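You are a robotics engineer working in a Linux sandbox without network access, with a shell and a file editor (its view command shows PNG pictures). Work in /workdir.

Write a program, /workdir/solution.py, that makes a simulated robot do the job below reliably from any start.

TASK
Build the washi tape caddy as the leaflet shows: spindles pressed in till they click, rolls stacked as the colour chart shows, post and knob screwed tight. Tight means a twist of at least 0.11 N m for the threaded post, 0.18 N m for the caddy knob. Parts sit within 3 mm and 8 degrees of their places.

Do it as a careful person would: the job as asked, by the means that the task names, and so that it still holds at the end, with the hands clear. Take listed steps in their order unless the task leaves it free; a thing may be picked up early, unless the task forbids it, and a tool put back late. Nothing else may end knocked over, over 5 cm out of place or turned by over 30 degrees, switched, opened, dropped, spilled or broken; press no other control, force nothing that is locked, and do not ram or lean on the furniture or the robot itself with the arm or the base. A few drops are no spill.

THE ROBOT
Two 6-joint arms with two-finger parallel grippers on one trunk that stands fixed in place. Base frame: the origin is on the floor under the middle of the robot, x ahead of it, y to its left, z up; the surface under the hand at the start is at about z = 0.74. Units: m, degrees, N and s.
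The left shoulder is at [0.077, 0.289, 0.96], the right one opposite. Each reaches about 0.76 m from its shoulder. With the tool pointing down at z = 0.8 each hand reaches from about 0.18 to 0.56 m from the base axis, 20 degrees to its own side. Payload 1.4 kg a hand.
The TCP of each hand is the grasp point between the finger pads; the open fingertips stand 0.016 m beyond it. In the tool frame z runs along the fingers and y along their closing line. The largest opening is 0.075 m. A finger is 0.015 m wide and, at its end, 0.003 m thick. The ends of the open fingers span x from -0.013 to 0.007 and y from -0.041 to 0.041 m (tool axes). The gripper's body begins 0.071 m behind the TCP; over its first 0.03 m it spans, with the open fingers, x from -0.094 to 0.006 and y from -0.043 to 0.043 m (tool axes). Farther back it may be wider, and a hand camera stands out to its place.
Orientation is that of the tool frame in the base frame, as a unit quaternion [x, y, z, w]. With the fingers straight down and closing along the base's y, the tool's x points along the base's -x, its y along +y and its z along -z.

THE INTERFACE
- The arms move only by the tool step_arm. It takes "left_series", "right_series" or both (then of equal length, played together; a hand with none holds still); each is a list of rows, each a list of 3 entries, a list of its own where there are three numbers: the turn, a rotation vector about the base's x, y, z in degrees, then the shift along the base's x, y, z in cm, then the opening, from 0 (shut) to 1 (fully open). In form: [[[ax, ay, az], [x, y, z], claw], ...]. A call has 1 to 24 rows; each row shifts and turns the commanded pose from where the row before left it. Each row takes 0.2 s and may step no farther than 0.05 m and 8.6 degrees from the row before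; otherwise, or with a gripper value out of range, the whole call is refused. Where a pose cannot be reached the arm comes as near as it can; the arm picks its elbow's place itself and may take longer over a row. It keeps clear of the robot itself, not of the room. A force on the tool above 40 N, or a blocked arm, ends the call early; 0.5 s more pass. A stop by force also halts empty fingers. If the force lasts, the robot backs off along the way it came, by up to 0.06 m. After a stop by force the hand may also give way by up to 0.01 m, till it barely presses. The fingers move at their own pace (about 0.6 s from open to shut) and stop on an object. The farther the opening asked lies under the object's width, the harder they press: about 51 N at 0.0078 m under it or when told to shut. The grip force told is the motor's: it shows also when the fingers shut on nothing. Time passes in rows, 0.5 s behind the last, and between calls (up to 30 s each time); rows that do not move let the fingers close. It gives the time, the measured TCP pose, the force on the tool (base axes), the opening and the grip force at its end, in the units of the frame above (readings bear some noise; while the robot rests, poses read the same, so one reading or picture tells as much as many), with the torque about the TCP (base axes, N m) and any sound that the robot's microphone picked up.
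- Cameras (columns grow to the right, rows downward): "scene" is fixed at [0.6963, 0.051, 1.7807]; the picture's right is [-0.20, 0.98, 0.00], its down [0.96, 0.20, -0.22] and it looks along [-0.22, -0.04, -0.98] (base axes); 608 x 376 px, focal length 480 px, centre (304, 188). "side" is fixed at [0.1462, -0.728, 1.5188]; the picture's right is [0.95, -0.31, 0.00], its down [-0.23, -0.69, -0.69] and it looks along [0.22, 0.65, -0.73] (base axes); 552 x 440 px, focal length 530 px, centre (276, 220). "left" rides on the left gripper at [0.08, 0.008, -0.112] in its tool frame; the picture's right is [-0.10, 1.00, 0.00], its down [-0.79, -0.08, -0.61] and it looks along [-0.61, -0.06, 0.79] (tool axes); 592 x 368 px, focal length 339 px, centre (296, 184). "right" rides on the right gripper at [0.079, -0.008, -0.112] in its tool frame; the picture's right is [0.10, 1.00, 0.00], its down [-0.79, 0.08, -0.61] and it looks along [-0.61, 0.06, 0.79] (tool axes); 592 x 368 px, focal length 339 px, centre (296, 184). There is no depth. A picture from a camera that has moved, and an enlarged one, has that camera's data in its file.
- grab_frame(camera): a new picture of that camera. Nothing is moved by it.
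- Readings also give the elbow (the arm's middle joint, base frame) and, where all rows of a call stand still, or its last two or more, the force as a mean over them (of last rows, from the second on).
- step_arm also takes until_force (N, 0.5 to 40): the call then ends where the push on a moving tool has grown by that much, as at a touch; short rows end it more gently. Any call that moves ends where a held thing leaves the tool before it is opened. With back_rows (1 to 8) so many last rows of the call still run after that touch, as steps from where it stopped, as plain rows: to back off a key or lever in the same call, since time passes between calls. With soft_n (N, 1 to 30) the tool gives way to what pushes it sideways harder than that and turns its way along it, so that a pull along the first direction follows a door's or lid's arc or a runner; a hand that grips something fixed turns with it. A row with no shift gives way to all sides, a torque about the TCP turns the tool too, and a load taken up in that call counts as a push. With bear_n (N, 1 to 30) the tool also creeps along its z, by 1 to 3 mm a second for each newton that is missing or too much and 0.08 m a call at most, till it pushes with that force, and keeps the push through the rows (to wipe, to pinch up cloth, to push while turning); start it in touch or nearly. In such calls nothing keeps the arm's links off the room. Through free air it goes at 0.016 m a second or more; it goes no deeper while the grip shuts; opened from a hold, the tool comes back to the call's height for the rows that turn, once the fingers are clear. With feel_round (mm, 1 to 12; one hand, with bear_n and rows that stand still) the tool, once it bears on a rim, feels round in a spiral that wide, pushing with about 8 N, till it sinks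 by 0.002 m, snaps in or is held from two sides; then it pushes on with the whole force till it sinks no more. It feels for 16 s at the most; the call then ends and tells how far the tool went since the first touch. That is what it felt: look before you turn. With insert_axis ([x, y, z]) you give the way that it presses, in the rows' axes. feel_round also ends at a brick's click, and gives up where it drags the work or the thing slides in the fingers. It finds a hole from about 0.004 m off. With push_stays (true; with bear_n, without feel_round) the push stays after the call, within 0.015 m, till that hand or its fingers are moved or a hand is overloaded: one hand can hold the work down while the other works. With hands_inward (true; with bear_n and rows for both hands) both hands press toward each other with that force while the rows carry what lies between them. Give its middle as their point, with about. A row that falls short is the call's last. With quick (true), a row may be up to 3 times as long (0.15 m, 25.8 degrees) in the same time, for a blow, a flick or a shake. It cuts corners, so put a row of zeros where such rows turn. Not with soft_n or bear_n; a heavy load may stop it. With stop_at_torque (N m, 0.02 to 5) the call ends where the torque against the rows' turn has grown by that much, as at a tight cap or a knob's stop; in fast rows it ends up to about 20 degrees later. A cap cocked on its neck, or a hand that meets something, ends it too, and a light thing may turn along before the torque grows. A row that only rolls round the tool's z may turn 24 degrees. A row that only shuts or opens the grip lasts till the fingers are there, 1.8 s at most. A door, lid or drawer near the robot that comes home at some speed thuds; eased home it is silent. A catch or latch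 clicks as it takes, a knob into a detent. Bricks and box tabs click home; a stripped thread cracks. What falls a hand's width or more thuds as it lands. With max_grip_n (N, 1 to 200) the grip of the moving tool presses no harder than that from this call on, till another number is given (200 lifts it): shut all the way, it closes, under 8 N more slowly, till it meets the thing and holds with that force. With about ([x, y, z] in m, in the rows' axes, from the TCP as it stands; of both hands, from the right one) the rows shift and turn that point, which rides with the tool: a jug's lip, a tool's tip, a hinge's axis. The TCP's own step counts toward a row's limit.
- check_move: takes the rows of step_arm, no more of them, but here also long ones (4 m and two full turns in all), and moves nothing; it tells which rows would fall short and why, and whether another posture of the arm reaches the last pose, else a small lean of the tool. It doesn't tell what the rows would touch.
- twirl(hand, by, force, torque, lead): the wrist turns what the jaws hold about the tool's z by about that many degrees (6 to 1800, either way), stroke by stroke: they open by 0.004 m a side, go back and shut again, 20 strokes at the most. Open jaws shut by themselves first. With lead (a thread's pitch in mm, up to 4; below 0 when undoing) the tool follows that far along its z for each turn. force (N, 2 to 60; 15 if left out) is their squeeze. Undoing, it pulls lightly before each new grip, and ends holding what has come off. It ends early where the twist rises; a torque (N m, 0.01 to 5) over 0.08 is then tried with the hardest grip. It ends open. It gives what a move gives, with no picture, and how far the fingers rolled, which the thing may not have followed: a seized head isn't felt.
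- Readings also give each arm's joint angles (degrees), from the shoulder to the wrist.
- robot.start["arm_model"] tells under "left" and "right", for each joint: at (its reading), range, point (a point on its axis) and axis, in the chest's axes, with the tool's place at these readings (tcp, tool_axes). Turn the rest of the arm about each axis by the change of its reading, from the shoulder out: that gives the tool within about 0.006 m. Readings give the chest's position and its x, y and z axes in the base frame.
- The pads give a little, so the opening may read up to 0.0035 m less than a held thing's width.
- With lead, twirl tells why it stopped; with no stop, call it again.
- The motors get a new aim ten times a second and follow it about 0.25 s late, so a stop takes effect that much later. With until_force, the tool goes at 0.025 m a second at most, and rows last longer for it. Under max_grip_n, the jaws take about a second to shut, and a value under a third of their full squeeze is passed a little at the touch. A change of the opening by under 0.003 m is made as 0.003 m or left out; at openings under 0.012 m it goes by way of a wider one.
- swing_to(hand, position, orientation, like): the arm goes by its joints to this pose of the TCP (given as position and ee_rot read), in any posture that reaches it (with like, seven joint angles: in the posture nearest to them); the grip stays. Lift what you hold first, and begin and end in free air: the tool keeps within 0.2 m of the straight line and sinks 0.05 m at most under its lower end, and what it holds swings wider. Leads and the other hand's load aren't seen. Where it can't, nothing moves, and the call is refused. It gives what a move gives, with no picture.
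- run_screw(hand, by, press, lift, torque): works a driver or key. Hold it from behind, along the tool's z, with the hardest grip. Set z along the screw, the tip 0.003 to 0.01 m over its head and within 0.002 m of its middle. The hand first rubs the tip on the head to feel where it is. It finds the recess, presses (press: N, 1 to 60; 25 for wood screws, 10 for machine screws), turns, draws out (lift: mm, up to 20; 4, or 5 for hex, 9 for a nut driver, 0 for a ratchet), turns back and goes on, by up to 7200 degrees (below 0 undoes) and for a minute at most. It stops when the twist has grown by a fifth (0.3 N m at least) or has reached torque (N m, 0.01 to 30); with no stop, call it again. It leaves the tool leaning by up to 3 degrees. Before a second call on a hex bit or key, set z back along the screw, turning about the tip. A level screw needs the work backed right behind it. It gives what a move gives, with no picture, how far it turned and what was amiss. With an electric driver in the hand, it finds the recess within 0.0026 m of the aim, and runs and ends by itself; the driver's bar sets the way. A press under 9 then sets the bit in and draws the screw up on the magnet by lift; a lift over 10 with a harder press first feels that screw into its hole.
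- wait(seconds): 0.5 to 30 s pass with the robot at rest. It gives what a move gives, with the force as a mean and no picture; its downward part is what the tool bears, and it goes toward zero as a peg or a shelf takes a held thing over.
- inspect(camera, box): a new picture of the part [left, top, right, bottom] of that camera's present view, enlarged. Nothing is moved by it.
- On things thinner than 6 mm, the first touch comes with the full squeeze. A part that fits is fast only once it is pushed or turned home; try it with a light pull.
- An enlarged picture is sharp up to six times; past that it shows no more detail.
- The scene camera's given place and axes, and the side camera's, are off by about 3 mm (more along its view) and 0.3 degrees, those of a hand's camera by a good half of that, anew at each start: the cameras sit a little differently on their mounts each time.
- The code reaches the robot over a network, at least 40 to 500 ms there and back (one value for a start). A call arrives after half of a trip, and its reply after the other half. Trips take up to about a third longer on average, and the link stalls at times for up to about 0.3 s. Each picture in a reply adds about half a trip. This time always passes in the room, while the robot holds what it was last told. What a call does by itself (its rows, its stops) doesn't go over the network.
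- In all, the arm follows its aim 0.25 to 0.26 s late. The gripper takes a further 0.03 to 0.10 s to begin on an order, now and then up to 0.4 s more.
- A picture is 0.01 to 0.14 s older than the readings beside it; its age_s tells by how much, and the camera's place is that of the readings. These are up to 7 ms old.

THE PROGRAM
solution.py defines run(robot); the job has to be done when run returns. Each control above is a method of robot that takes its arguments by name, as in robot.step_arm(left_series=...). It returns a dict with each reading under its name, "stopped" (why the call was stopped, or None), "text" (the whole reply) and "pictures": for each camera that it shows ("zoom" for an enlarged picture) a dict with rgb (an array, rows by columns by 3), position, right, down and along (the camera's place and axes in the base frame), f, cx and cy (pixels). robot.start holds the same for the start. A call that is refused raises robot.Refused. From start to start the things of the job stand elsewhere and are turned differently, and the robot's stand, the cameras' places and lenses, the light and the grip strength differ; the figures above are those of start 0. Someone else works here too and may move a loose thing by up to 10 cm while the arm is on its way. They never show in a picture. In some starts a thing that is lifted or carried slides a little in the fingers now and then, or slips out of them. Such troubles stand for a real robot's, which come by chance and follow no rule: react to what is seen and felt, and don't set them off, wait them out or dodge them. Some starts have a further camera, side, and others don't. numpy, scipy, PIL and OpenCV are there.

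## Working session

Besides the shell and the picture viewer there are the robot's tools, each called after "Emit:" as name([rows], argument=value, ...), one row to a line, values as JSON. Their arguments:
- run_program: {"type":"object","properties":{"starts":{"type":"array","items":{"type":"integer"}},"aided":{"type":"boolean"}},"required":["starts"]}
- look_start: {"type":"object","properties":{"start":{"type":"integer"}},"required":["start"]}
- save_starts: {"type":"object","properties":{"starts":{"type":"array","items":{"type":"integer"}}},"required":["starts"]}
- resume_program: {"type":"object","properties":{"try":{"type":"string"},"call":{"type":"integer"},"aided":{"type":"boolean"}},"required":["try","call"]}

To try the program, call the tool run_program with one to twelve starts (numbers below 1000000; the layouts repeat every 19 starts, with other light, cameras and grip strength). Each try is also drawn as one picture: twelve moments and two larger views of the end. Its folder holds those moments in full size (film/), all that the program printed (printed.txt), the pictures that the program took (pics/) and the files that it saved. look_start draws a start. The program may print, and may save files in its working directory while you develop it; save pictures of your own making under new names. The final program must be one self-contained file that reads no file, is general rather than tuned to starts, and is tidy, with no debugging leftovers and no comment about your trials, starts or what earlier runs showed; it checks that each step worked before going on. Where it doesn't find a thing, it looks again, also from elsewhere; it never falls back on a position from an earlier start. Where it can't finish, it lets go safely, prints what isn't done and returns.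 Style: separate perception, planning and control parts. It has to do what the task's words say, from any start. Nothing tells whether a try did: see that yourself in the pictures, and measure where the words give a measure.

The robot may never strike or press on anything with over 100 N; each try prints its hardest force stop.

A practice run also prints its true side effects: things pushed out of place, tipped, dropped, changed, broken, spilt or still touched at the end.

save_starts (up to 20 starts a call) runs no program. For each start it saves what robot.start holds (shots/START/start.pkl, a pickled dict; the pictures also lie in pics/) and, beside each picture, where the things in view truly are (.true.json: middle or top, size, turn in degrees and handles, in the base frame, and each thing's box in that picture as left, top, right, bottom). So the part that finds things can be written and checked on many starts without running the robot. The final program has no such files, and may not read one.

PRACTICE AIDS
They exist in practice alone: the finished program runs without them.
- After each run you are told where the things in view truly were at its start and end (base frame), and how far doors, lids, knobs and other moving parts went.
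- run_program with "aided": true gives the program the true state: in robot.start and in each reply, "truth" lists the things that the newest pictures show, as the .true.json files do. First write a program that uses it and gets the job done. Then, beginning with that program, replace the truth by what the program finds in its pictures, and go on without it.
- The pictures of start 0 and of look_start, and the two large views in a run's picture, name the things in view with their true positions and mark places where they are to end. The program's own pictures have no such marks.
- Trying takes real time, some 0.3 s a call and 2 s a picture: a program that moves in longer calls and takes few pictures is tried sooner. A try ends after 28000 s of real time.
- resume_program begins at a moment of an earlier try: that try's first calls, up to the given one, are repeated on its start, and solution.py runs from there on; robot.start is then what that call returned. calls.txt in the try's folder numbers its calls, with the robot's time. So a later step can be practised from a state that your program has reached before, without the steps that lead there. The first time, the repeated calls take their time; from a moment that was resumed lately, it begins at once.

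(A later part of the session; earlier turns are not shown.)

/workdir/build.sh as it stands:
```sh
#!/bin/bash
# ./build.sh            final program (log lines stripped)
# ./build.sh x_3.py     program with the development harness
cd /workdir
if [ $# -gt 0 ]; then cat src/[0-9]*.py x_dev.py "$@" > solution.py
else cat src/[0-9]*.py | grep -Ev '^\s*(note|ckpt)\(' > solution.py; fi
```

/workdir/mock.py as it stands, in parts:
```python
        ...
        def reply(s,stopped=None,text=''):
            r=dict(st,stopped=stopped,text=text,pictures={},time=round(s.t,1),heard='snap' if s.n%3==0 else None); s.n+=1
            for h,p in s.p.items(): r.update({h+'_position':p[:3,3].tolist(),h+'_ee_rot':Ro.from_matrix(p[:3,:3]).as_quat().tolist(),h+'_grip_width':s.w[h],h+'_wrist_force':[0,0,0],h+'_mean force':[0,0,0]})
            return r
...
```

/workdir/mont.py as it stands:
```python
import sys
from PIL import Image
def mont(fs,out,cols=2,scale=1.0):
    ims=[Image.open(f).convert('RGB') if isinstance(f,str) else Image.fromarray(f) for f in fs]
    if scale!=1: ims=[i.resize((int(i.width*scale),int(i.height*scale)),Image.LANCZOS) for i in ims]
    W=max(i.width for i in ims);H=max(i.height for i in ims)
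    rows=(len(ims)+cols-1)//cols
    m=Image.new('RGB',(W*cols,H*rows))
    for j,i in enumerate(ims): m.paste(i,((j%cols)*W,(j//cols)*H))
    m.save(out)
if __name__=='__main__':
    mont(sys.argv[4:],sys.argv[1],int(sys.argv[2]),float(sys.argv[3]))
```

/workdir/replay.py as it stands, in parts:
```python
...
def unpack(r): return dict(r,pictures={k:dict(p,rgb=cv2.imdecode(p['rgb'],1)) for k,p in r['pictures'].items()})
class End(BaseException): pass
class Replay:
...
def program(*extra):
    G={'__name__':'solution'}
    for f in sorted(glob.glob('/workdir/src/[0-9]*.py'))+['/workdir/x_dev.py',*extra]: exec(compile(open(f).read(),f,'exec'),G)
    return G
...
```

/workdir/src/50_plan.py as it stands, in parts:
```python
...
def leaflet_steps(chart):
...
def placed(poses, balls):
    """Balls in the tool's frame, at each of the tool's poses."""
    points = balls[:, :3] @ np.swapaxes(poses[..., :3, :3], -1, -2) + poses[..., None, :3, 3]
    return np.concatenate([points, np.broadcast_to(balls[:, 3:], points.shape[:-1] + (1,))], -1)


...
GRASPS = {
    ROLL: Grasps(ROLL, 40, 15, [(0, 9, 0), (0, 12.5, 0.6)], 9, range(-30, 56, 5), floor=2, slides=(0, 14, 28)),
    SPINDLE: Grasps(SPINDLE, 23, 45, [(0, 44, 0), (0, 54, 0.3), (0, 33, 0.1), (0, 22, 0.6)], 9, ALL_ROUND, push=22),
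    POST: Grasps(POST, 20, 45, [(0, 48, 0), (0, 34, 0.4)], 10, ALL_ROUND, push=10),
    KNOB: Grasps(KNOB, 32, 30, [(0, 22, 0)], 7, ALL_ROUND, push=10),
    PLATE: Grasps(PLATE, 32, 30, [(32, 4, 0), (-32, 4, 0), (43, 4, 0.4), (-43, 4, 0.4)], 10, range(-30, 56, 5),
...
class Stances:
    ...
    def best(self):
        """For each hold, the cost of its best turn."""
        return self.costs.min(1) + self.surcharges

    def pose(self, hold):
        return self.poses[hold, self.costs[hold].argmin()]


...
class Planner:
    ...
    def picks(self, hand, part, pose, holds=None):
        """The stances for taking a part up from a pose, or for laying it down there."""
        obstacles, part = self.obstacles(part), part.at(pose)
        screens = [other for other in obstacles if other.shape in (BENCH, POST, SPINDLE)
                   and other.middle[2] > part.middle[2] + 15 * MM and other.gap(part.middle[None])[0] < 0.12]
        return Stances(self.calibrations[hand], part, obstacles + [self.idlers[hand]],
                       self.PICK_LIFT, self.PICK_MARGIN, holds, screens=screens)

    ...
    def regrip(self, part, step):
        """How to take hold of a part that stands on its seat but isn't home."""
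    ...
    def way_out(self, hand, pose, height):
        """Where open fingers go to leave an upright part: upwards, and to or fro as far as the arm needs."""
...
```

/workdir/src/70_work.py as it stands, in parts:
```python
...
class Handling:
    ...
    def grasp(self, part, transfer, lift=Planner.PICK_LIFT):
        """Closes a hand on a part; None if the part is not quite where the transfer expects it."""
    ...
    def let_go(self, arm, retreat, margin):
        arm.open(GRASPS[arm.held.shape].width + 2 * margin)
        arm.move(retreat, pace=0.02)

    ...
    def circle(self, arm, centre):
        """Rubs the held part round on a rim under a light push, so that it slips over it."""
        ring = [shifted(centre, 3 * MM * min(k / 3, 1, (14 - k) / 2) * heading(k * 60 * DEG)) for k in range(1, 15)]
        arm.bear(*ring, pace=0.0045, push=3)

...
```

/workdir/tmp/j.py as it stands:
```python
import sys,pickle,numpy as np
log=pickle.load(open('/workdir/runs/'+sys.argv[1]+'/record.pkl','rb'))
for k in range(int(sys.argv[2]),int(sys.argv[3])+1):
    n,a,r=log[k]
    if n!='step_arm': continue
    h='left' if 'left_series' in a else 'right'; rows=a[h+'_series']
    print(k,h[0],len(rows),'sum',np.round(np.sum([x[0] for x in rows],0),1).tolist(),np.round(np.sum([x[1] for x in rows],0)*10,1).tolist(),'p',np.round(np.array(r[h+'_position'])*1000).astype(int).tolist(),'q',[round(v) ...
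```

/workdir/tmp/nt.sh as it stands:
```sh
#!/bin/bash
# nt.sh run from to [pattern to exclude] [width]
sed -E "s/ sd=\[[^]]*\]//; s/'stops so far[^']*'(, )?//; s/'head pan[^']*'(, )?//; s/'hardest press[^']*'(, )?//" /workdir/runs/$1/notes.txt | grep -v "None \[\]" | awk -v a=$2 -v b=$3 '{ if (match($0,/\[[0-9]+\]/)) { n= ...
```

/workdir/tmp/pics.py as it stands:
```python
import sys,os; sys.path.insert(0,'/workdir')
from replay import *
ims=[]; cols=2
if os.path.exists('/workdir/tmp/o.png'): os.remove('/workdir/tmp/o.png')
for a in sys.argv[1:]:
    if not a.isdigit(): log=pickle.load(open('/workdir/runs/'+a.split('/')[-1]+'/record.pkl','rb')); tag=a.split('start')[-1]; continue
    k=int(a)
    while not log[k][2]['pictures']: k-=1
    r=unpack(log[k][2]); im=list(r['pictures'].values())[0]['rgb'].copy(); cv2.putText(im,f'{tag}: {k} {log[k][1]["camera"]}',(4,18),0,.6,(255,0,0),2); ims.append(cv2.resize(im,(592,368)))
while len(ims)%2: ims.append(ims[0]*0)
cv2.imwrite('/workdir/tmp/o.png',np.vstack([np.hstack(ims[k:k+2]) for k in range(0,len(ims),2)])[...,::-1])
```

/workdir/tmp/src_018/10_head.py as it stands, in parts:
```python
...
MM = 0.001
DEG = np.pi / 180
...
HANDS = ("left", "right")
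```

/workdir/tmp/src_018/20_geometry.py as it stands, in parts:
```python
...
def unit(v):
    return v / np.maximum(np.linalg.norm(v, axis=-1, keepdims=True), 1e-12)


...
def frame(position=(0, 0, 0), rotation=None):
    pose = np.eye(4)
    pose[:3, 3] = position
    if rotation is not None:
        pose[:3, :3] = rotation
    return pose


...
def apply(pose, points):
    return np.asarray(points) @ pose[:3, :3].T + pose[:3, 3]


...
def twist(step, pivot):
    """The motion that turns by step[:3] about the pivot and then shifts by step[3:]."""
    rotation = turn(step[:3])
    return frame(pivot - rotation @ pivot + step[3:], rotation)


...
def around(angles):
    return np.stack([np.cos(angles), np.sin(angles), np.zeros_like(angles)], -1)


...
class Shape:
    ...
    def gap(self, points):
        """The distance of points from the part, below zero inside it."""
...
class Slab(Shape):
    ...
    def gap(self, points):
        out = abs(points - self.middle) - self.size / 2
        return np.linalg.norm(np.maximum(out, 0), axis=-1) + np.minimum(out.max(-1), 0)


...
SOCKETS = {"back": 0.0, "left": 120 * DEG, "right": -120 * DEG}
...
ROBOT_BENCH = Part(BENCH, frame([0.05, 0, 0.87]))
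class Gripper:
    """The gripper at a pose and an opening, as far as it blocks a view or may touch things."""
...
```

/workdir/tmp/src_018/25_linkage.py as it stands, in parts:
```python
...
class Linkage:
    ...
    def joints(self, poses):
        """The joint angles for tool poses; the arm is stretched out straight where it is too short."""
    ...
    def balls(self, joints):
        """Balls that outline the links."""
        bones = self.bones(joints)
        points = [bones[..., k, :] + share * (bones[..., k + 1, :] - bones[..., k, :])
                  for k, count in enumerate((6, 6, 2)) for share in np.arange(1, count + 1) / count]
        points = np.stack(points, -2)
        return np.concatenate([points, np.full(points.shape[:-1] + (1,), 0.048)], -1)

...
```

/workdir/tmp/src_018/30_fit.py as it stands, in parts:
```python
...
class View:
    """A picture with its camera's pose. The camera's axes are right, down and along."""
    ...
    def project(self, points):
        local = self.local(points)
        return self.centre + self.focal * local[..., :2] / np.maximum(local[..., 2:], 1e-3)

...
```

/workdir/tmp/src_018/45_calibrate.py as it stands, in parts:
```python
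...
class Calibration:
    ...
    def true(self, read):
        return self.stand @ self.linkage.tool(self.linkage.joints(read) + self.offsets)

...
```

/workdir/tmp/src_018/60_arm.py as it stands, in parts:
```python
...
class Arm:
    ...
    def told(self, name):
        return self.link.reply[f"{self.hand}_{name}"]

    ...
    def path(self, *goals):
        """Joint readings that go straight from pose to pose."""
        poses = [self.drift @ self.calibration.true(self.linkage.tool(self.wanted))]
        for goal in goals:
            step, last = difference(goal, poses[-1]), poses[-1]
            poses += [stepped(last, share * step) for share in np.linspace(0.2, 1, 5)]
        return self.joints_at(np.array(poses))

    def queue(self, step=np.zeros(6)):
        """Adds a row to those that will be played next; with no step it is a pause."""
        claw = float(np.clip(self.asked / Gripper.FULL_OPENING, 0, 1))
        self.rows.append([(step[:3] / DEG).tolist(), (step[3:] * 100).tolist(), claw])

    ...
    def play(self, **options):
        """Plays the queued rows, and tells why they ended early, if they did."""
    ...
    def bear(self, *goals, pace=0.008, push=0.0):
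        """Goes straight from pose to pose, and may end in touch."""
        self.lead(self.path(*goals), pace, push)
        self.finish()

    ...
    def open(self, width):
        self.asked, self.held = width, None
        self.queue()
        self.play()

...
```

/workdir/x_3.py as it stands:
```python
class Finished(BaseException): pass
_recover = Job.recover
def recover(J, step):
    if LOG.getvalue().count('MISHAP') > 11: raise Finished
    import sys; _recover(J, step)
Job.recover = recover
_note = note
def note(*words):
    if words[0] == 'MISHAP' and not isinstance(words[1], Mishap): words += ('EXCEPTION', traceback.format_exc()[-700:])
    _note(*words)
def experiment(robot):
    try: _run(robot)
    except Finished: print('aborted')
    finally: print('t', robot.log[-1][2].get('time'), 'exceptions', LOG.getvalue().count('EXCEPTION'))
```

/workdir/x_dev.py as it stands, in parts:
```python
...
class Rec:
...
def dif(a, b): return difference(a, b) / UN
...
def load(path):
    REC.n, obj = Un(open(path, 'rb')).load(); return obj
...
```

View /workdir/tmp/o.png

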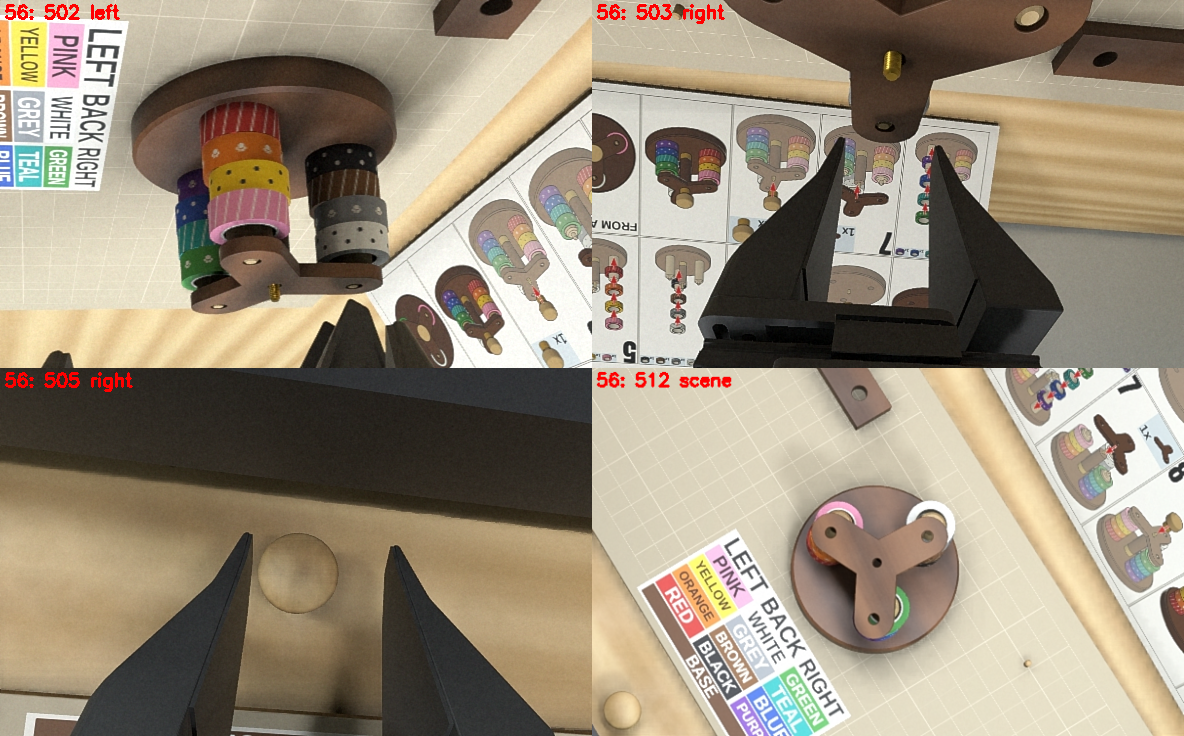

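```bash
cd /workdir && ls runs/018_start56/film runs/018_start56/pics | head -30; cat runs/018_start56/film/*.json 2>/dev/null | head -3; cat > tmp/arm1.py <<'E'
import sys; sys.path.insert(0,'/workdir')
from replay import *
G=program(); globals().update({k:v for k,v in G.items() if not k.startswith('__')})
log=pickle.load(open('runs/018_start56/record.pkl','rb')); r=unpack(log[0][2]); print(r['pictures'].keys()); print(r['arm_model']['right'])
E
python tmp/arm1.py; python - <<'E'
from PIL import Image
import json
a=Image.open('/workdir/start0/pics/000_side.png'); b=Image.open('/workdir/start0/pics/000_scene.png'); print(a.size,b.size)
o=Image.new('RGB',(1104,880)); o.paste(a.resize((1104,880),Image.LANCZOS),(0,0)); o.save('/workdir/tmp/o.png')
E
```

```text
runs/018_start56/film:
00_0s.png
01_44s.png
02_84s.png
03_115s.png
04_147s.png
05_212s.png
06_272s.png
07_381s.png
08_473s.png
09_584s.png
10_803s.png
11_886s.png

runs/018_start56/pics:
000_left.json
000_left.png
000_right.json
000_right.png
000_scene.json
000_scene.png
000_side.json
000_side.png
004_zoom.json
004_zoom.png
005_zoom.json
005_zoom.png
006_zoom.json
006_zoom.png
007_zoom.json
dict_keys(['scene', 'right', 'left', 'side'])
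{'at': [38.72, 6.53, 0.0, 87.32, 86.11, 90.17, 38.61], 'range': [[-148.0, 173.0], [-88.0, 118.0], [0.0, 0.0], [2.0, 175.0], [-88.0, 88.0], [2.0, 178.0], [-118.0, 118.0]], 'point': [[0.06, -0.3, -0.0409], [0.0756, -0.2875, 0.0], [0.0756, -0.2875, 0.0], [0.099, -0.2687, 0.2623], [0.2929, -0.1133, 0.3057], [0.3238, -0.0886, 0.2317], [0.293, -0.1133, 0.1964]], 'axis': [[0.0, 0.0, 1.0], [-0.6255, 0.7803, 0.0], [0.0, 0.0, 0.0], [-0.6255, 0.7803, 0.0], [-0.6255, 0.7803, 0.0], [-0.7803, -0.6255, -0.0007], [0.0024, -0.0019, -1.0]], 'slides': [False, False, False, False, False, False, False], 'tcp': [0.2493, -0.1137, 0.0653], 'tool_axes': [[-1.0, -0.0019, -0.0024], [-0.0019, 1.0, -0.0019], [0.0024, -0.0019, -1.0]]}
(552, 440) (608, 376)
```

View /workdir/tmp/o.png

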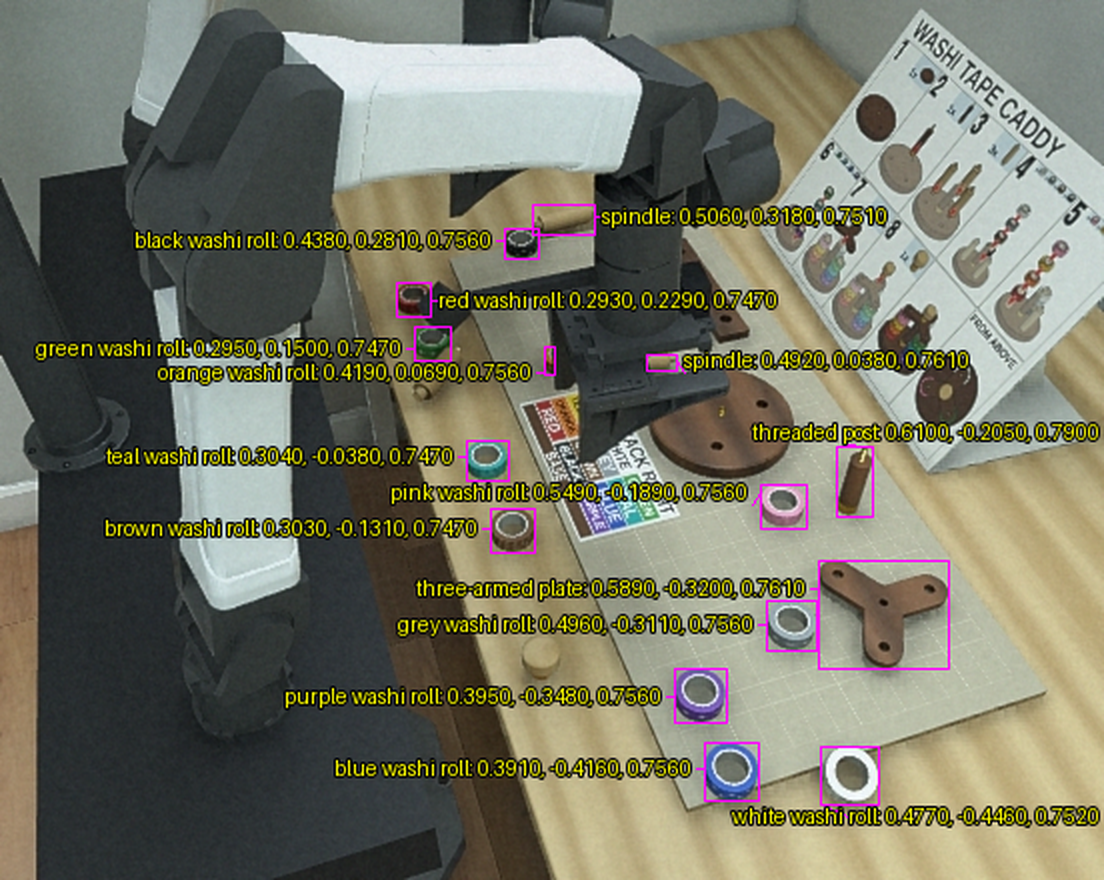

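```bash
cd /workdir && cat > tmp/arm1.py <<'E'
import sys; sys.path.insert(0,'/workdir')
from replay import *
G=program(); globals().update({k:v for k,v in G.items() if not k.startswith('__')})
ims=[]
for run in ('018_start56','018_start40','018_start47'):
  log=pickle.load(open(f'runs/{run}/record.pkl','rb')); r=unpack(log[0][2])
  R=Replay(f'runs/{run}'); G['REC']=Rec(R); J=load(f'runs/{run}/ck_0.pkl')
  for cam,h in (('scene','right'),('side','right')):
    if cam not in r['pictures']: cam,h='scene','left'
    v=View(r['pictures'][cam]); A=J.bench.arms[h]; L=A.linkage; C=A.calibration
    read=frame(r[h+'_position'],Rotation.from_quat(r[h+'_ee_rot']).as_matrix()); q=L.joints(read)+C.offsets
    bones=L.bones(q); out=around(q[0]); p=q[1:4].sum(); m=-np.cos(p)*out+np.sin(p)*Z; w=unit(bones[3]-bones[2]); s=np.cross(m,w)
    c=v.project(apply(C.stand,bones[3]+.03*m)); sc=4.; im=cv2.warpAffine(v.rgb,np.array([[sc,0,200-c[0]*sc+1.5],[0,sc,200-c[1]*sc+1.5]]),(400,400),flags=cv2.INTER_CUBIC)
    im=(255*(im/255)**.6).astype(np.uint8)
    def dot(pts,col):
        for u in (v.project(apply(C.stand,np.array(pts)))-c)*sc+200: cv2.circle(im,(int(u[0]),int(u[1])),1,col,-1)
    for d,col in ((.04,(0,255,0)),(.09,(255,255,0))): dot([bones[3]+d*m+.03*(np.cos(a)*w+np.sin(a)*s) for a in np.arange(0,6.28,.15)],col)
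    dot([bones[2]+t*(bones[3]-bones[2]) for t in np.linspace(0,1,10)],(255,0,0)); dot([bones[2]+t*(bones[1]-bones[2]) for t in np.linspace(0,1,30)],(255,0,0))
    ims.append(im)
cv2.imwrite('/workdir/tmp/o.png',np.vstack([np.hstack(ims[0::2]),np.hstack(ims[1::2])])[...,::-1])
E
python tmp/arm1.py
```

```text
Traceback (most recent call last):
  File "/workdir/tmp/arm1.py", line 7, in <module>
    R=Replay(f'runs/{run}'); G['REC']=Rec(R); J=load(f'runs/{run}/ck_0.pkl')
                                                ~~~~^^^^^^^^^^^^^^^^^^^^^^^^
  File "/workdir/x_dev.py", line 40, in load
    REC.n, obj = Un(open(path, 'rb')).load(); return obj
                 ~~~~~~~~~~~~~~~~~~~~~~~~~^^
AttributeError: Can't get attribute 'Refused' on <module '__main__' from '/workdir/tmp/arm1.py'>
```

View /workdir/tmp/o.png

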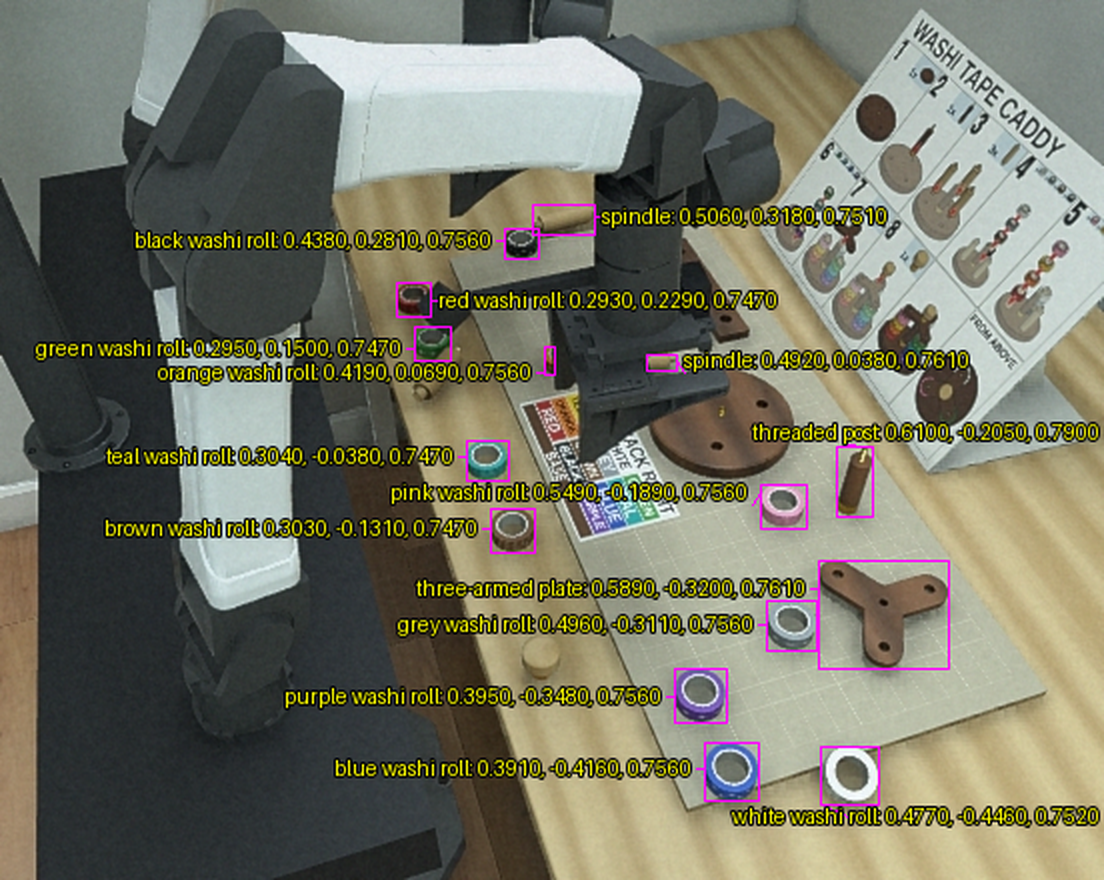

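```bash
cd /workdir && sed -i 's/^class End(BaseException): pass/class End(BaseException): pass\nRefused=type("Refused",(Exception,),{})/; s/replay=True; Refused=type(.Refused.,(Exception,),{})/replay=True; Refused=Refused/' replay.py && rm tmp/o.png; python tmp/arm1.py
```

```text
(no output)
```

View /workdir/tmp/o.png

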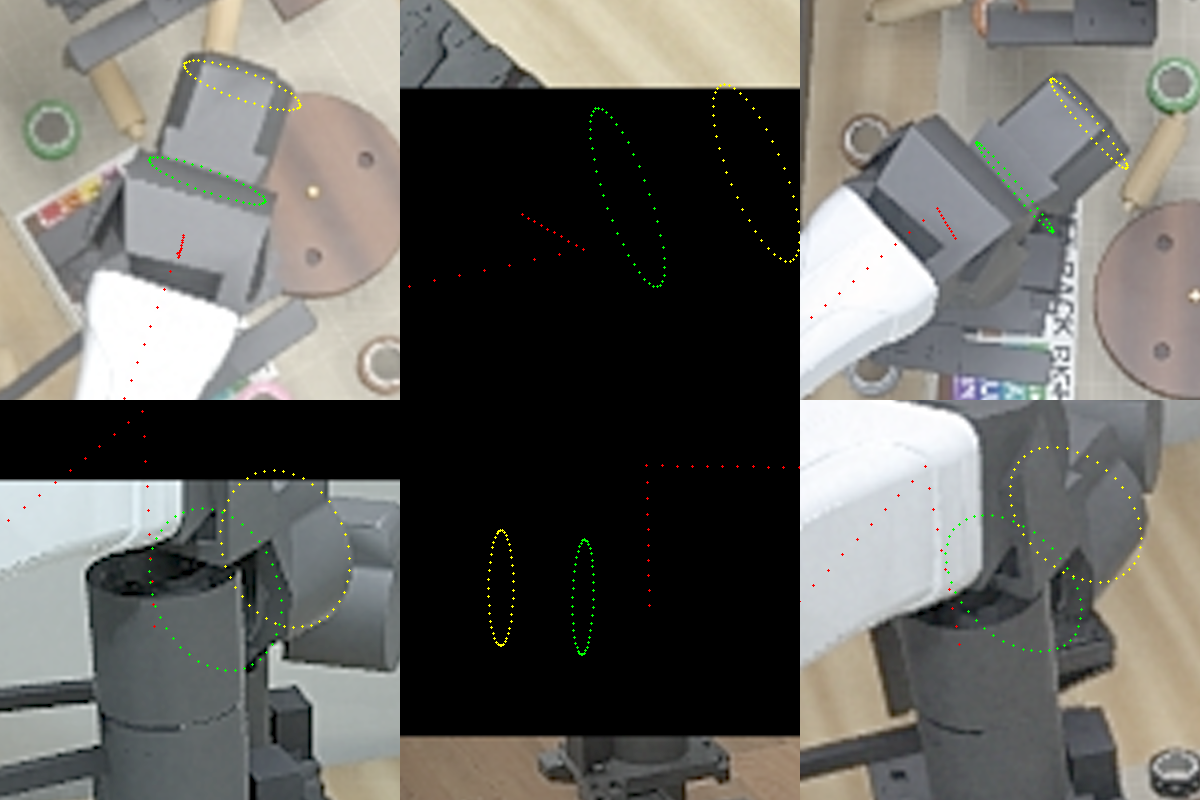

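```bash
cd /workdir && cat src/45_calibrate* | sed -n 1,60p; cat > tmp/p3.py <<'E'
import sys; sys.path.insert(0,'/workdir')
from replay import *
G=program(); globals().update({k:v for k,v in G.items() if not k.startswith('__')})
run='018_start47'; R=Replay(f'runs/{run}'); G['REC']=Rec(R)
for ck in (8,9):
    J=load(f'runs/{run}/ck_{ck}.pkl'); P=J.bench.planner
    for p in P.scene.parts:
        if p not in J.bench.assembly and p.shape in GRASPS: print(ck,p.name,np.round(p.middle*1000),np.round(p.axis,2),[round(P.picks(h,p,p.pose).best.min(),1) for h in HANDS])
E
python tmp/p3.py; tmp/nt.sh 018_start40 240 292 "follow\|anchor" 130; python tmp/pics.py 018_start47 343 435 453 018_start40 268
```

```text
def locate_camera(parts, view, blockers, wide):
    """Where a camera truly is, from known parts in its picture: (pose, fit).

    With wide, the view's own pose may be off by ten degrees.
    """
    pivot = view.eye + view.pose[:3, 2] * 0.14
    starts = rough_motions(parts, view, blockers, pivot) if wide else [None]
    fits = [fit_edges(parts, [view], pivot, spread(4, 12), 8 * MM, blockers, start) for start in starts]
    fit = max(fits, key=lambda fit: fit.support)
    return inverse(fit.motion) @ view.pose, fit


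def rough_motions(parts, view, blockers, pivot):
    """The likeliest few turns of the parts about the eye that lay their edges on the picture's."""
    spots = np.stack(np.meshgrid(*(np.arange(1, side, 2.0) for side in view.size)), -1)
    field = np.pad(edge_field(view.tones(spots, 2.2), 0.05), 1)
    rows = visible_edges(parts, view.eye)
    rows = thinned(rows[view.shows(rows[:, :3], -40)], 500)
    if len(rows) < 20:
        return [None]
    _, normals = picture_normals(view, rows)
    weights = ((normals[:, 1] - 1j * normals[:, 0]) ** 2).astype(np.complex64)
    for blocker in blockers:
        far = view.eye + 0.4 * np.dstack([(spots - view.centre) / view.focal, np.ones(spots.shape[:2])]) @ view.pose[:3, :3].T
        field[1:-1, 1:-1][blocker.hides(far.reshape(-1, 3), view.eye).reshape(spots.shape[:2])] = 0
    pans = np.arange(-11, 11.1, 0.8) * DEG
    turns = Rotation.from_rotvec([(a, b, 0) for a in pans for b in pans]).as_matrix().astype(np.float32)
    found = []
    for roll, depth in itertools.product(np.arange(-9, 10, 2) * DEG, (-0.015, 0, 0.015)):
        local = (view.local(rows[:, :3]) @ turn(Z * roll).T + Z * depth).astype(np.float32)
        moved = turns @ local.T
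        pixels = (view.focal * moved[:, :2] / moved[:, 2:] + view.centre[:, None]) / 2 + 1
        column, row = (np.clip(pixels[:, k], 0, field.shape[1 - k] - 1).astype(int) for k in (0, 1))
        scores = (field[row, column] @ weights).real
        best = turns[scores.argmax()].astype(float)
        found.append((scores.max(), view.pose @ frame(best @ Z * depth, best @ turn(Z * roll)) @ inverse(view.pose)))
    found.sort(key=lambda pair: -pair[0])
    return [difference(motion @ frame(pivot), frame(pivot)) for _, motion in found[:3]]


class Calibration:
    """How one arm truly stands when its motors give a reading, learnt from its camera.

    The unknowns are an offset of each joint, the place of the arm on its stand and that of
    the camera on the hand.
    """

    PRIOR = np.r_[[4 * DEG] * 6, [0.8 * DEG] * 3, [8 * MM] * 3, [0.2 * DEG] * 3, [0.2 * MM] * 2, 0.4 * MM]

    def __init__(self, linkage, camera):
        self.linkage, self.told_camera, self.mount = linkage, camera, camera
        self.sightings, self.mountings, self.covariance = [], [], np.diag(self.PRIOR ** 2)
        self.adopt(np.zeros(18))

    def adopt(self, values):
        self.values, self.offsets = values, values[:6]
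        self.stand = twist(values[6:12], self.linkage.origin)
        self.camera = twist(values[12:], np.zeros(3)) @ self.mount

    def true(self, read):
8 plate [ 470. -276.  761.] [0. 0. 1.] [np.float64(0.4), np.float64(0.1)]
8 purple roll [ 328. -267.  756.] [0. 0. 1.] [np.float64(0.7), np.float64(0.2)]
8 orange roll [287. 184. 756.] [ 0. -0.  1.] [np.float64(0.4), np.float64(1.0)]
8 yellow roll [423. 239. 756.] [ 0. -0.  1.] [np.float64(0.3), np.float64(2.0)]
8 green roll [415. 134. 756.] [0. 0. 1.] [np.float64(0.3), np.float64(0.8)]
8 pink roll [ 182. -272.  748.] [ 0. -0.  1.] [np.float64(100.0), np.float64(2.6)]
8 teal roll [319.  86. 756.] [ 0. -0.  1.] [np.float64(0.4), np.float64(0.5)]
8 blue roll [ 171. -180.  747.] [ 0. -0.  1.] [np.float64(100.0), np.float64(16.4)]
8 red roll [223. 304. 752.] [-0.44  0.05  0.9 ] [np.float64(102.1), np.float64(101.0)]
8 knob [ 259. -149.  767.] [-0. -0.  1.] [np.float64(0.0), np.float64(0.0)]
9 plate [ 470. -276.  761.] [0. 0. 1.] [np.float64(0.4), np.float64(0.1)]
9 purple roll [ 328. -267.  756.] [0. 0. 1.] [np.float64(0.7), np.float64(0.2)]
9 orange roll [287. 184. 756.] [ 0. -0.  1.] [np.float64(0.4), np.float64(1.0)]
9 yellow roll [423. 239. 756.] [ 0. -0.  1.] [np.float64(0.3), np.float64(2.0)]
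9 green roll [415. 134. 756.] [0. 0. 1.] [np.float64(0.3), np.float64(0.8)]
9 pink roll [ 182. -272.  748.] [ 0. -0.  1.] [np.float64(100.0), np.float64(2.6)]
9 teal roll [319.  86. 756.] [ 0. -0.  1.] [np.float64(0.4), np.float64(0.5)]
9 blue roll [ 171. -180.  747.] [ 0. -0.  1.] [np.float64(100.0), np.float64(16.4)]
9 knob [ 259. -149.  767.] [-0. -0.  1.] [np.float64(0.0), np.float64(0.0)]
 [240] None ['heard: snap']
[240] press 20 [ 0.49 0.74 0.27 -4.88 3.66 -12.74] [3.0, -1.6, 15.8] [0.07, 0.1, -0.02]
[241] eased [ 0.25 -0. -0.14 0.21 -0.3 -0.24] [-7.1, 2.3, 0.7]
[245] seated sup=0.76/210 d=[ 0.05 -0.04 0.02 -0.41 -0.56 -5.31] [-0.38 -0.53 -0.31]
[245] CKPT 3 cpu 83.47
[245] STEP right spindle 559.6
[247] pick spindle left 4.949 sup=0.90/172 d=[ 0.35 0.55 -0.13 -0.54 1.23 -0.17]
[247] reversed 5.759 against 9.773
[250] shut 0.0216 40.2 [-0.04 0.17 0.01 0.41 -0.54 -0.64]
[251] set down spindle [0.46 0.03 0.76] 1.198 0 0
[259] pick spindle left 3.241 sup=0.85/181 d=[-0.07 0.04 -0.23 5.62 -1.6 -1.2 ]
[259] reversed 5.926 against 9.392
[262] shut 0.0216 39.4 [ 0.02 0. 0.14 1.51 -0.83 0.38]
[264] place 0.5894 lean 65
[268] held sup=0.80/271 d=[ -8.86 -11.33 0.05 2.73 -1.99 -0.52] wide 3.551 10.67 15.19
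[268] reversed 6.056 against 10.67
[268] place inf lean 50.62
[268] MISHAP the spindle sits badly in the hand
[268] STEP right spindle 604.3
[269] set down spindle [ 0.53 -0. 0.76] 1.495 0 0
[291] doubted []
```

View /workdir/tmp/o.png

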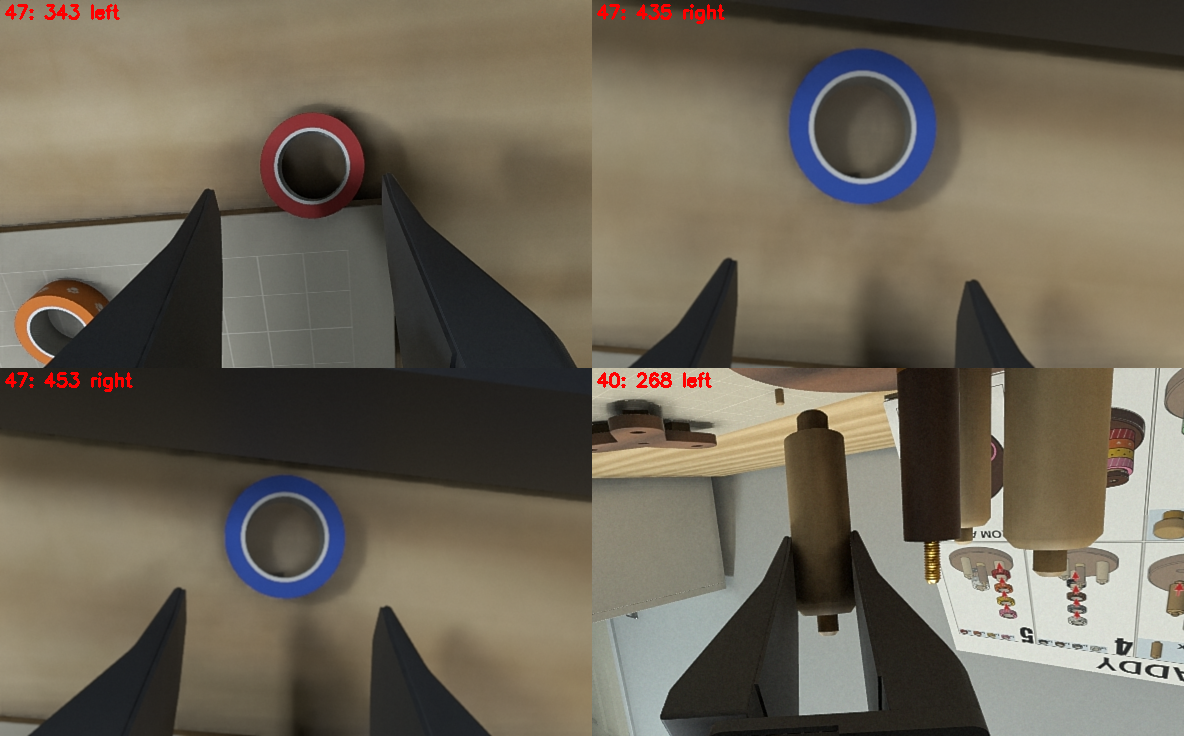

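```bash
cd /workdir && python tmp/j.py 018_start47 450 458; cat > tmp/p4.py <<'E'
import sys; sys.path.insert(0,'/workdir')
from replay import *
G=program(); globals().update({k:v for k,v in G.items() if not k.startswith('__')})
for run,ck,calls,h in (('018_start47',13,(436,454,455,456),'right'),('018_start51',13,(508,509,530,531),'right')):
  R=Replay(f'runs/{run}'); G['REC']=Rec(R); J=load(f'runs/{run}/ck_{ck}.pkl'); A=J.bench.arms[h]
  print([np.round(p.middle*1000) for p in J.bench.scene.parts if p.colour=='blue'],A.calibration.offsets/DEG,dif(A.calibration.stand@frame(A.linkage.origin),frame(A.linkage.origin)))
  for k in calls:
    r=R.log[k][2]
    if h+'_position' not in r: continue
    read=frame(r[h+'_position'],Rotation.from_quat(r[h+'_ee_rot']).as_matrix()); T=A.calibration.true(read); b=Gripper.balls(.052); w=placed(T,b)
    g=ROBOT_BENCH.gap(w[:,:3])-w[:,3]; print(k,'true',T[:3,3]*1000,'z',T[:3,2],'y',T[:3,1],'bench gap',round(g.min()*1000,1),b[g.argmin()]*1000,w[g.argmin()]*1000,'tips',w[:12,2].min()*1000,r[h+'_wrist_force'],r[h+'_torque'])
E
python tmp/p4.py; grep -h " pick " runs/018_*/notes.txt | awk '{for(i=1;i<=NF;i++) if($i=="left"||$i=="right"){c=$(i+1); if(c>8) print $1,$3,$4,$i,c}}' | tr '\n' ';'
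```

```text
450 l 24 sum [-0.7, -54.8, -150.2] [276.1, -124.5, -25.4] p [318, 345, 975] q [-27, -1, 110, 76, 49, -92] F [-2.2, 0.7, -0.2] w 0.0456 
451 l 3 sum [-1.2, -4.8, -8.6] [12.3, -24.8, 1.0] p [330, 320, 976] q [-22, -1, 110, 75, 46, -98] F [-0.7, 1.1, 1.2] w 0.0456 
452 r 18 sum [15.0, 20.7, 103.1] [170.5, 307.1, -184.8] p [215, -162, 815] q [28, 38, 111, 63, 78, 18] F [-0.9, -0.6, 0.9] w 0.0517 
454 r 7 sum [-0.2, -0.2, -0.3] [-29.0, 0.5, -46.0] p [186, -163, 773] q [31, 41, 119, 51, 77, 20] F [-1.1, -0.4, 16.6] w 0.0513 
455 r 2 sum [0.1, 0.5, 0.1] [-0.5, -0.5, 4.3] p [186, -163, 775] q [30, 41, 119, 52, 76, 20] F [-0.7, -0.3, 7.0] w 0.0517 
456 r 2 sum [0.0, 0.0, 0.0] [0.0, 0.0, 0.0] p [187, -160, 774] q [31, 41, 118, 52, 76, 20] F [-0.4, -0.2, 7.6] w 0.038 
457 r 4 sum [1.2, 0.2, -0.1] [1.9, 2.2, 45.2] p [188, -160, 815] q [30, 34, 118, 59, 76, 20] F [1.6, 0.8, -1.7] w 0.038 
[array([ 171., -180.,  747.])] [-0.64  0.59 -1.36 -3.03  2.45  5.47] [ -0.76  -0.75  -0.03 -28.34 -12.57  -2.94]
436 true [ 174.71 -167.4   767.35] z [-0.46  0.07 -0.89] y [0.01 1.   0.08] bench gap 13.7 [  55.    0. -115.   12.] [ 178.2  -177.49  894.38   12.  ] tips 747.707416551601 [1.4, 2.0, 24.0] [0.95, -2.43, 0.16]
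454 true [ 173.39 -160.3   762.8 ] z [-0.51  0.   -0.86] y [-0.  1.  0.] bench gap 12.7 [  55.    0. -115.   12.] [ 184.75 -160.78  889.77   12.  ] tips 745.3546641962284 [-1.1, -0.4, 16.6] [0.39, -1.73, -0.06]
455 true [ 173.76 -160.68  764.23] z [-0.52  0.   -0.86] y [-0.    1.    0.01] bench gap 14.4 [  83.   -6. -116.   22.] [ 162.68 -167.44  906.4    22.  ] tips 746.7592986740266 [-0.7, -0.3, 7.0] [0.1, -0.64, -0.01]
456 true [ 174.98 -157.56  763.85] z [-0.51  0.02 -0.86] y [-0.    1.    0.02] bench gap 13.8 [  83.   -6. -116.   22.] [ 163.11 -167.    905.8    22.  ] tips 745.831190159981 [-0.4, -0.2, 7.6] [0.16, -0.69, 0.05]
[array([ 241., -255.,  755.])] [ 0.12  0.45  0.29 -1.72 -1.19 -2.43] [-0.3  -0.21  0.   -9.19 -4.18  5.76]
508 true [ 232.23 -258.4   770.7 ] z [ 0.2   0.45 -0.87] y [0.86 0.35 0.38] bench gap 3.6 [  83.   -6. -116.   22.] [ 164.4  -244.92  895.59   22.  ] tips 743.6776243261506 [-2.3, -5.8, 15.3] [-0.46, 0.23, 0.14]
509 true [ 231.72 -257.68  770.6 ] z [ 0.2   0.46 -0.87] y [0.86 0.34 0.38] bench gap 3.4 [  83.   -6. -116.   22.] [ 163.76 -244.46  895.45   22.  ] tips 743.5166591436694 [-2.7, -10.7, 21.1] [-0.62, 0.41, 0.24]
530 true [ 233.46 -256.84  771.66] z [ 0.17  0.46 -0.87] y [0.87 0.34 0.35] bench gap 7.1 [  83.   -6. -116.   22.] [ 170.23 -244.9   899.1    22.  ] tips 745.2111304589661 [-0.2, -1.3, 1.2] [-0.04, 0.03, 0.01]
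531 true [ 233.37 -258.02  770.32] z [ 0.17  0.47 -0.87] y [0.87 0.34 0.35] bench gap 6.2 [  83.   -6. -116.   22.] [ 170.83 -246.62  898.15   22.  ] tips 743.9076058954377 [-1.5, 1.7, 2.8] [-0.07, 0.05, -0.07]
[322] black roll left 17.42;[333] black roll right 15.92;[591] plate right right 11.58;[184] spindle left left 9.562;[368] orange roll left 12.08;[343] red roll left 8.688;[435] blue roll right 17.86;[453] blue roll right 17.73;[507] blue roll right 33.47;[529] blue roll right 18.63;
```

```bash
cd /workdir && ls x_*.py; grep -l "load(" x_*.py; cat x_4.py 2>/dev/null | head -40; sed -n 60,110p src/45_calibrate.py; tail -3 runs/018_start40/calls.txt | cut -c1-200; sed -n 349,353p runs/018_start40/calls.txt | cut -c1-160
```

```text
x_1.py
x_2.py
x_3.py
x_4.py
x_5.py
x_collect.py
x_dev.py
x_lib.py
x_2.py
x_dev.py
def experiment(robot):
    rng = np.random.default_rng(int(abs(robot.start['right_position'][0]) * 1e4))
    link = Link(robot); arms = {h: Arm(link, h) for h in HANDS}
    out = []
    pl = Planner(Scene(), {h: a.calibration for h, a in arms.items()})
    for hand in HANDS:
        arm = arms[hand]; other = arms[HANDS[hand == 'left']]
        other.follow(np.linspace(other.joints, pl.parking(other.hand), 30))
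        side = np.sign(arm.linkage.origin[1])
        arm.follow(np.linspace(arm.joints, arm.linkage.joints(frame([0.4, side * 0.1, 0.93], tool_turn(-side * 0.5, 0.3))), 30))
        n = 0
        while n < 330:
            pose = frame([rng.uniform(0.18, 0.45), rng.uniform(-0.4, 0.4), rng.uniform(0.76, 0.92)], tool_turn(rng.uniform(-np.pi, np.pi), rng.uniform(-30, 75) * DEG))
            q = arm.linkage.joints(pose)
            if arm.linkage.slack(q) < 2.5 * DEG: continue
            balls = np.r_[placed(pose, Gripper.balls(0.052)), arm.linkage.balls(q)]
            gaps = ROBOT_BENCH.gap(balls[:, :3]) - balls[:, 3]
            gap = gaps.min()
            if not (-0.015 < gap < 0.03 or (gap > 0.03 and -side * q[0] > 55 * DEG and rng.random() < 0.5) or (gap > 0.03 and rng.random() < 0.01)): continue
            qs = np.linspace(arm.joints, q, 7); qs[1:-1, 1] -= np.sin(np.linspace(0, np.pi, 7))[1:-1] * 12 * DEG
            poses = arm.linkage.tool(qs)
            rows = [[(s[:3] / DEG).tolist(), (s[3:] * 100).tolist(), 0.7] for s in (difference(b, a) for a, b in zip(poses, poses[1:]))]
            try: r = robot.robot.check_move(**{hand + '_series': rows})
            except robot.Refused as e: r = {'text': 'REFUSED ' + str(e)}
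            out.append((hand, pose, q, gap, int(gaps.argmin()), r['text'])); n += 1
    pickle.dump(out, open('probe.pkl', 'wb'))
    print(out[0][-1][:600]); print(out[5][-1][:600])
    def true(self, read):
        return self.stand @ self.linkage.tool(self.linkage.joints(read) + self.offsets)

    def joints(self, true):
        """The joint readings at which the tool is truly at these poses."""
        return self.linkage.joints(inverse(self.stand) @ true) - self.offsets

    def slack(self, joints):
        return np.minimum(self.linkage.slack(joints), self.linkage.slack(joints + self.offsets))

    def doubt(self, read):
        """How uncertain the camera's turn is at a reading, in radians."""
        values, slopes = self.values, []
        now = self.true(read) @ self.camera
        for step in np.eye(18) * 1e-4:
            self.adopt(values + step)
            slopes.append(difference(self.true(read) @ self.camera, now)[:3] / 1e-4)
        self.adopt(values)
        return float(np.sqrt(np.trace(np.transpose(slopes) @ self.covariance @ slopes)))

    def see_fingers(self, picture, opening):
        """Takes in where the empty fingers show, which tells how the camera sits on the hand."""
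        fit = fit_edges([Part(Fingers(opening), np.eye(4))], [View(picture, self.told_camera)],
                        self.told_camera[:3, 3], spread(0.2, 2), 3.5 * MM)
        if fit.support > 0.7:
            self.mountings.append(difference(fit.motion, np.eye(4)))
            self.mount = inverse(twist(np.median(self.mountings, axis=0), np.zeros(3))) @ self.told_camera
            self.adopt(self.values)

    def learn(self, read, camera, fit):
        """Takes in where the camera truly was at a reading."""
        covariance = fit.covariance + spread(0.12, 0.5)
        pivot = inverse(camera) @ frame(apply(inverse(fit.motion), fit.pivot))
        self.sightings.append((read, pivot, camera @ pivot, np.linalg.cholesky(np.linalg.inv(covariance)).T))
        result = least_squares(self.misses, self.values / self.PRIOR, loss="soft_l1", f_scale=2.0)
        self.adopt(result.x * self.PRIOR)
        self.covariance = np.linalg.inv(result.jac.T @ result.jac) * np.outer(self.PRIOR, self.PRIOR)

    def misses(self, scaled):
        self.adopt(scaled * self.PRIOR)
        cameras = self.true(np.array([read for read, *_ in self.sightings])) @ self.camera
        return np.concatenate([scaled] + [weight @ difference(seen, camera @ pivot) for camera, (_, pivot, seen, weight)
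                                          in zip(cameras, self.sightings)])


840 1749.7 s step_arm
841 1755.3 s step_arm
842 1756.7 s step_arm
349 743.0 s inspect
350 743.9 s grab_frame
351 750.0 s step_arm
352 750.3 s inspect
353 752.4 s step_arm
```

```bash
cd /workdir && cat > x_6.py <<'E'
def experiment(robot):
    J = load('/workdir/runs/018_start40/ck_5.pkl'); B = J.bench; H = J.hands; P = B.planner
    step = leaflet_steps({k: [] for k in SOCKETS})[1]
    part = B.assembly[2]
    def tell(tag, arm, home):
        print(tag, dif(arm.pose, home), arm.told('wrist_force'), round(arm.opening, 4), B.link.reply.get('heard'))
    T = P.regrip(part, step); print('regrip', T.hand, T.cost)
    arm = H.grasp(part, T, 45 * MM); home = arm.pose; tell('held', arm, home)
    for push in (5, 10, 15, 20, 25):
        arm.bear(home, push=push, pace=0.012); tell(f'push {push}', arm, home)
    arm.bear(home, pace=0.012); tell('eased', arm, home)
    for axis, name in ((X, 'x'), (Y, 'y')):
        for angle in (3, 6, 0, -3, -6, 0):
            arm.bear(twist(np.r_[axis * angle * DEG, 0, 0, 0], part.pose[:3, 3]) @ home, pace=0.004, push=6); arm.queue(); arm.queue(); tell(f'tilt {name} {angle}', arm, home); arm.play(); tell('   rest', arm, home)
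    for push in (10, 20):
        arm.bear(home, push=push, pace=0.012); tell(f'push {push}', arm, home)
    arm.bear(home, pace=0.012)
    for pull in (2, 4, 6, 9):
        arm.bear(home, push=-pull, pace=0.012); tell(f'pull {pull}', arm, home)
    arm.bear(home, pace=0.012); tell('back', arm, home)
    H.let_go(arm, P.way_out(arm.hand, home, 35 * MM), 6 * MM)
E
./build.sh x_6.py
```

```text
(no output)
```

Emit:
resume_program(try="018_start40", call=350)

```text
start 40: the program ran to its end; ended at 747 s after 2 calls; force stops 0; side effects: none; picture: runs/019_start40/film.png
truly, at the start (base frame, m): black washi roll middle [0.625, 0.343, 0.747], turned 148.0 degrees; brown washi roll middle [0.519, -0.207, 0.756], turned 114.0 degrees; grey washi roll middle [0.533, -0.289, 0.756], turned -27.0 degrees; white washi roll middle [0.572, -0.382, 0.756], turned 54.0 degrees; red washi roll middle [0.388, 0.286, 0.747], turned -56.0 degrees; orange washi roll middle [0.44, 0.173, 0.753], turned 159.0 degrees; yellow washi roll middle [0.477, 0.301, 0.753], turned 76.0 degrees; pink washi roll middle [0.441, -0.185, 0.754], turned -129.0 degrees; purple washi roll middle [0.396, -0.301, 0.747], turned 157.0 degrees; blue washi roll middle [0.407, -0.394, 0.747], turned -111.0 degrees; teal washi roll middle [0.394, -0.039, 0.747], turned -156.0 degrees; green washi roll middle [0.659, 0.058, 0.756], turned 98.0 degrees; three-armed plate middle [0.689, -0.32, 0.761], turned -90.0 degrees; threaded post middle [0.71, -0.205, 0.79], turned 90.0 degrees; spindle middle [0.481, 0.229, 0.76], turned 120.0 degrees; spindle middle [0.498, 0.15, 0.76], turned -38.0 degrees
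truly, at the end (base frame, m): black washi roll middle [0.703, -0.088, 0.774], turned 117.0 degrees; brown washi roll middle [0.519, -0.207, 0.756], turned 115.0 degrees; grey washi roll middle [0.533, -0.289, 0.756], turned -27.0 degrees; white washi roll middle [0.572, -0.382, 0.756], turned 54.0 degrees; red washi roll middle [0.388, 0.286, 0.747], turned -56.0 degrees; orange washi roll middle [0.439, 0.173, 0.753], turned 160.0 degrees; yellow washi roll middle [0.477, 0.302, 0.753], turned 76.0 degrees; pink washi roll middle [0.44, -0.185, 0.753], turned -128.0 degrees; purple washi roll middle [0.396, -0.301, 0.747], turned 157.0 degrees; blue washi roll middle [0.407, -0.394, 0.747], turned -111.0 degrees; teal washi roll middle [0.394, -0.039, 0.747], turned -156.0 degrees; green washi roll middle [0.659, 0.058, 0.756], turned 98.0 degrees; three-armed plate middle [0.689, -0.32, 0.761], turned -90.0 degrees; threaded post middle [0.657, -0.081, 0.808], turned 112.0 degrees; spindle middle [0.629, -0.117, 0.799], turned 130.0 degrees; spindle middle [0.64, -0.04, 0.799], turned 88.0 degrees
regrip right 2.574058702366714
Traceback (most recent call last):
  File "solution.py", line 2712, in run
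    try: experiment(REC)
         ~~~~~~~~~~^^^^^
  File "solution.py", line 2725, in experiment
    arm = H.grasp(part, T, 45 * MM); home = arm.pose; tell('held', arm, home)
                                            ^^^^^^^^
AttributeError: 'NoneType' object has no attribute 'pose'

calls 352 cpu 1
```

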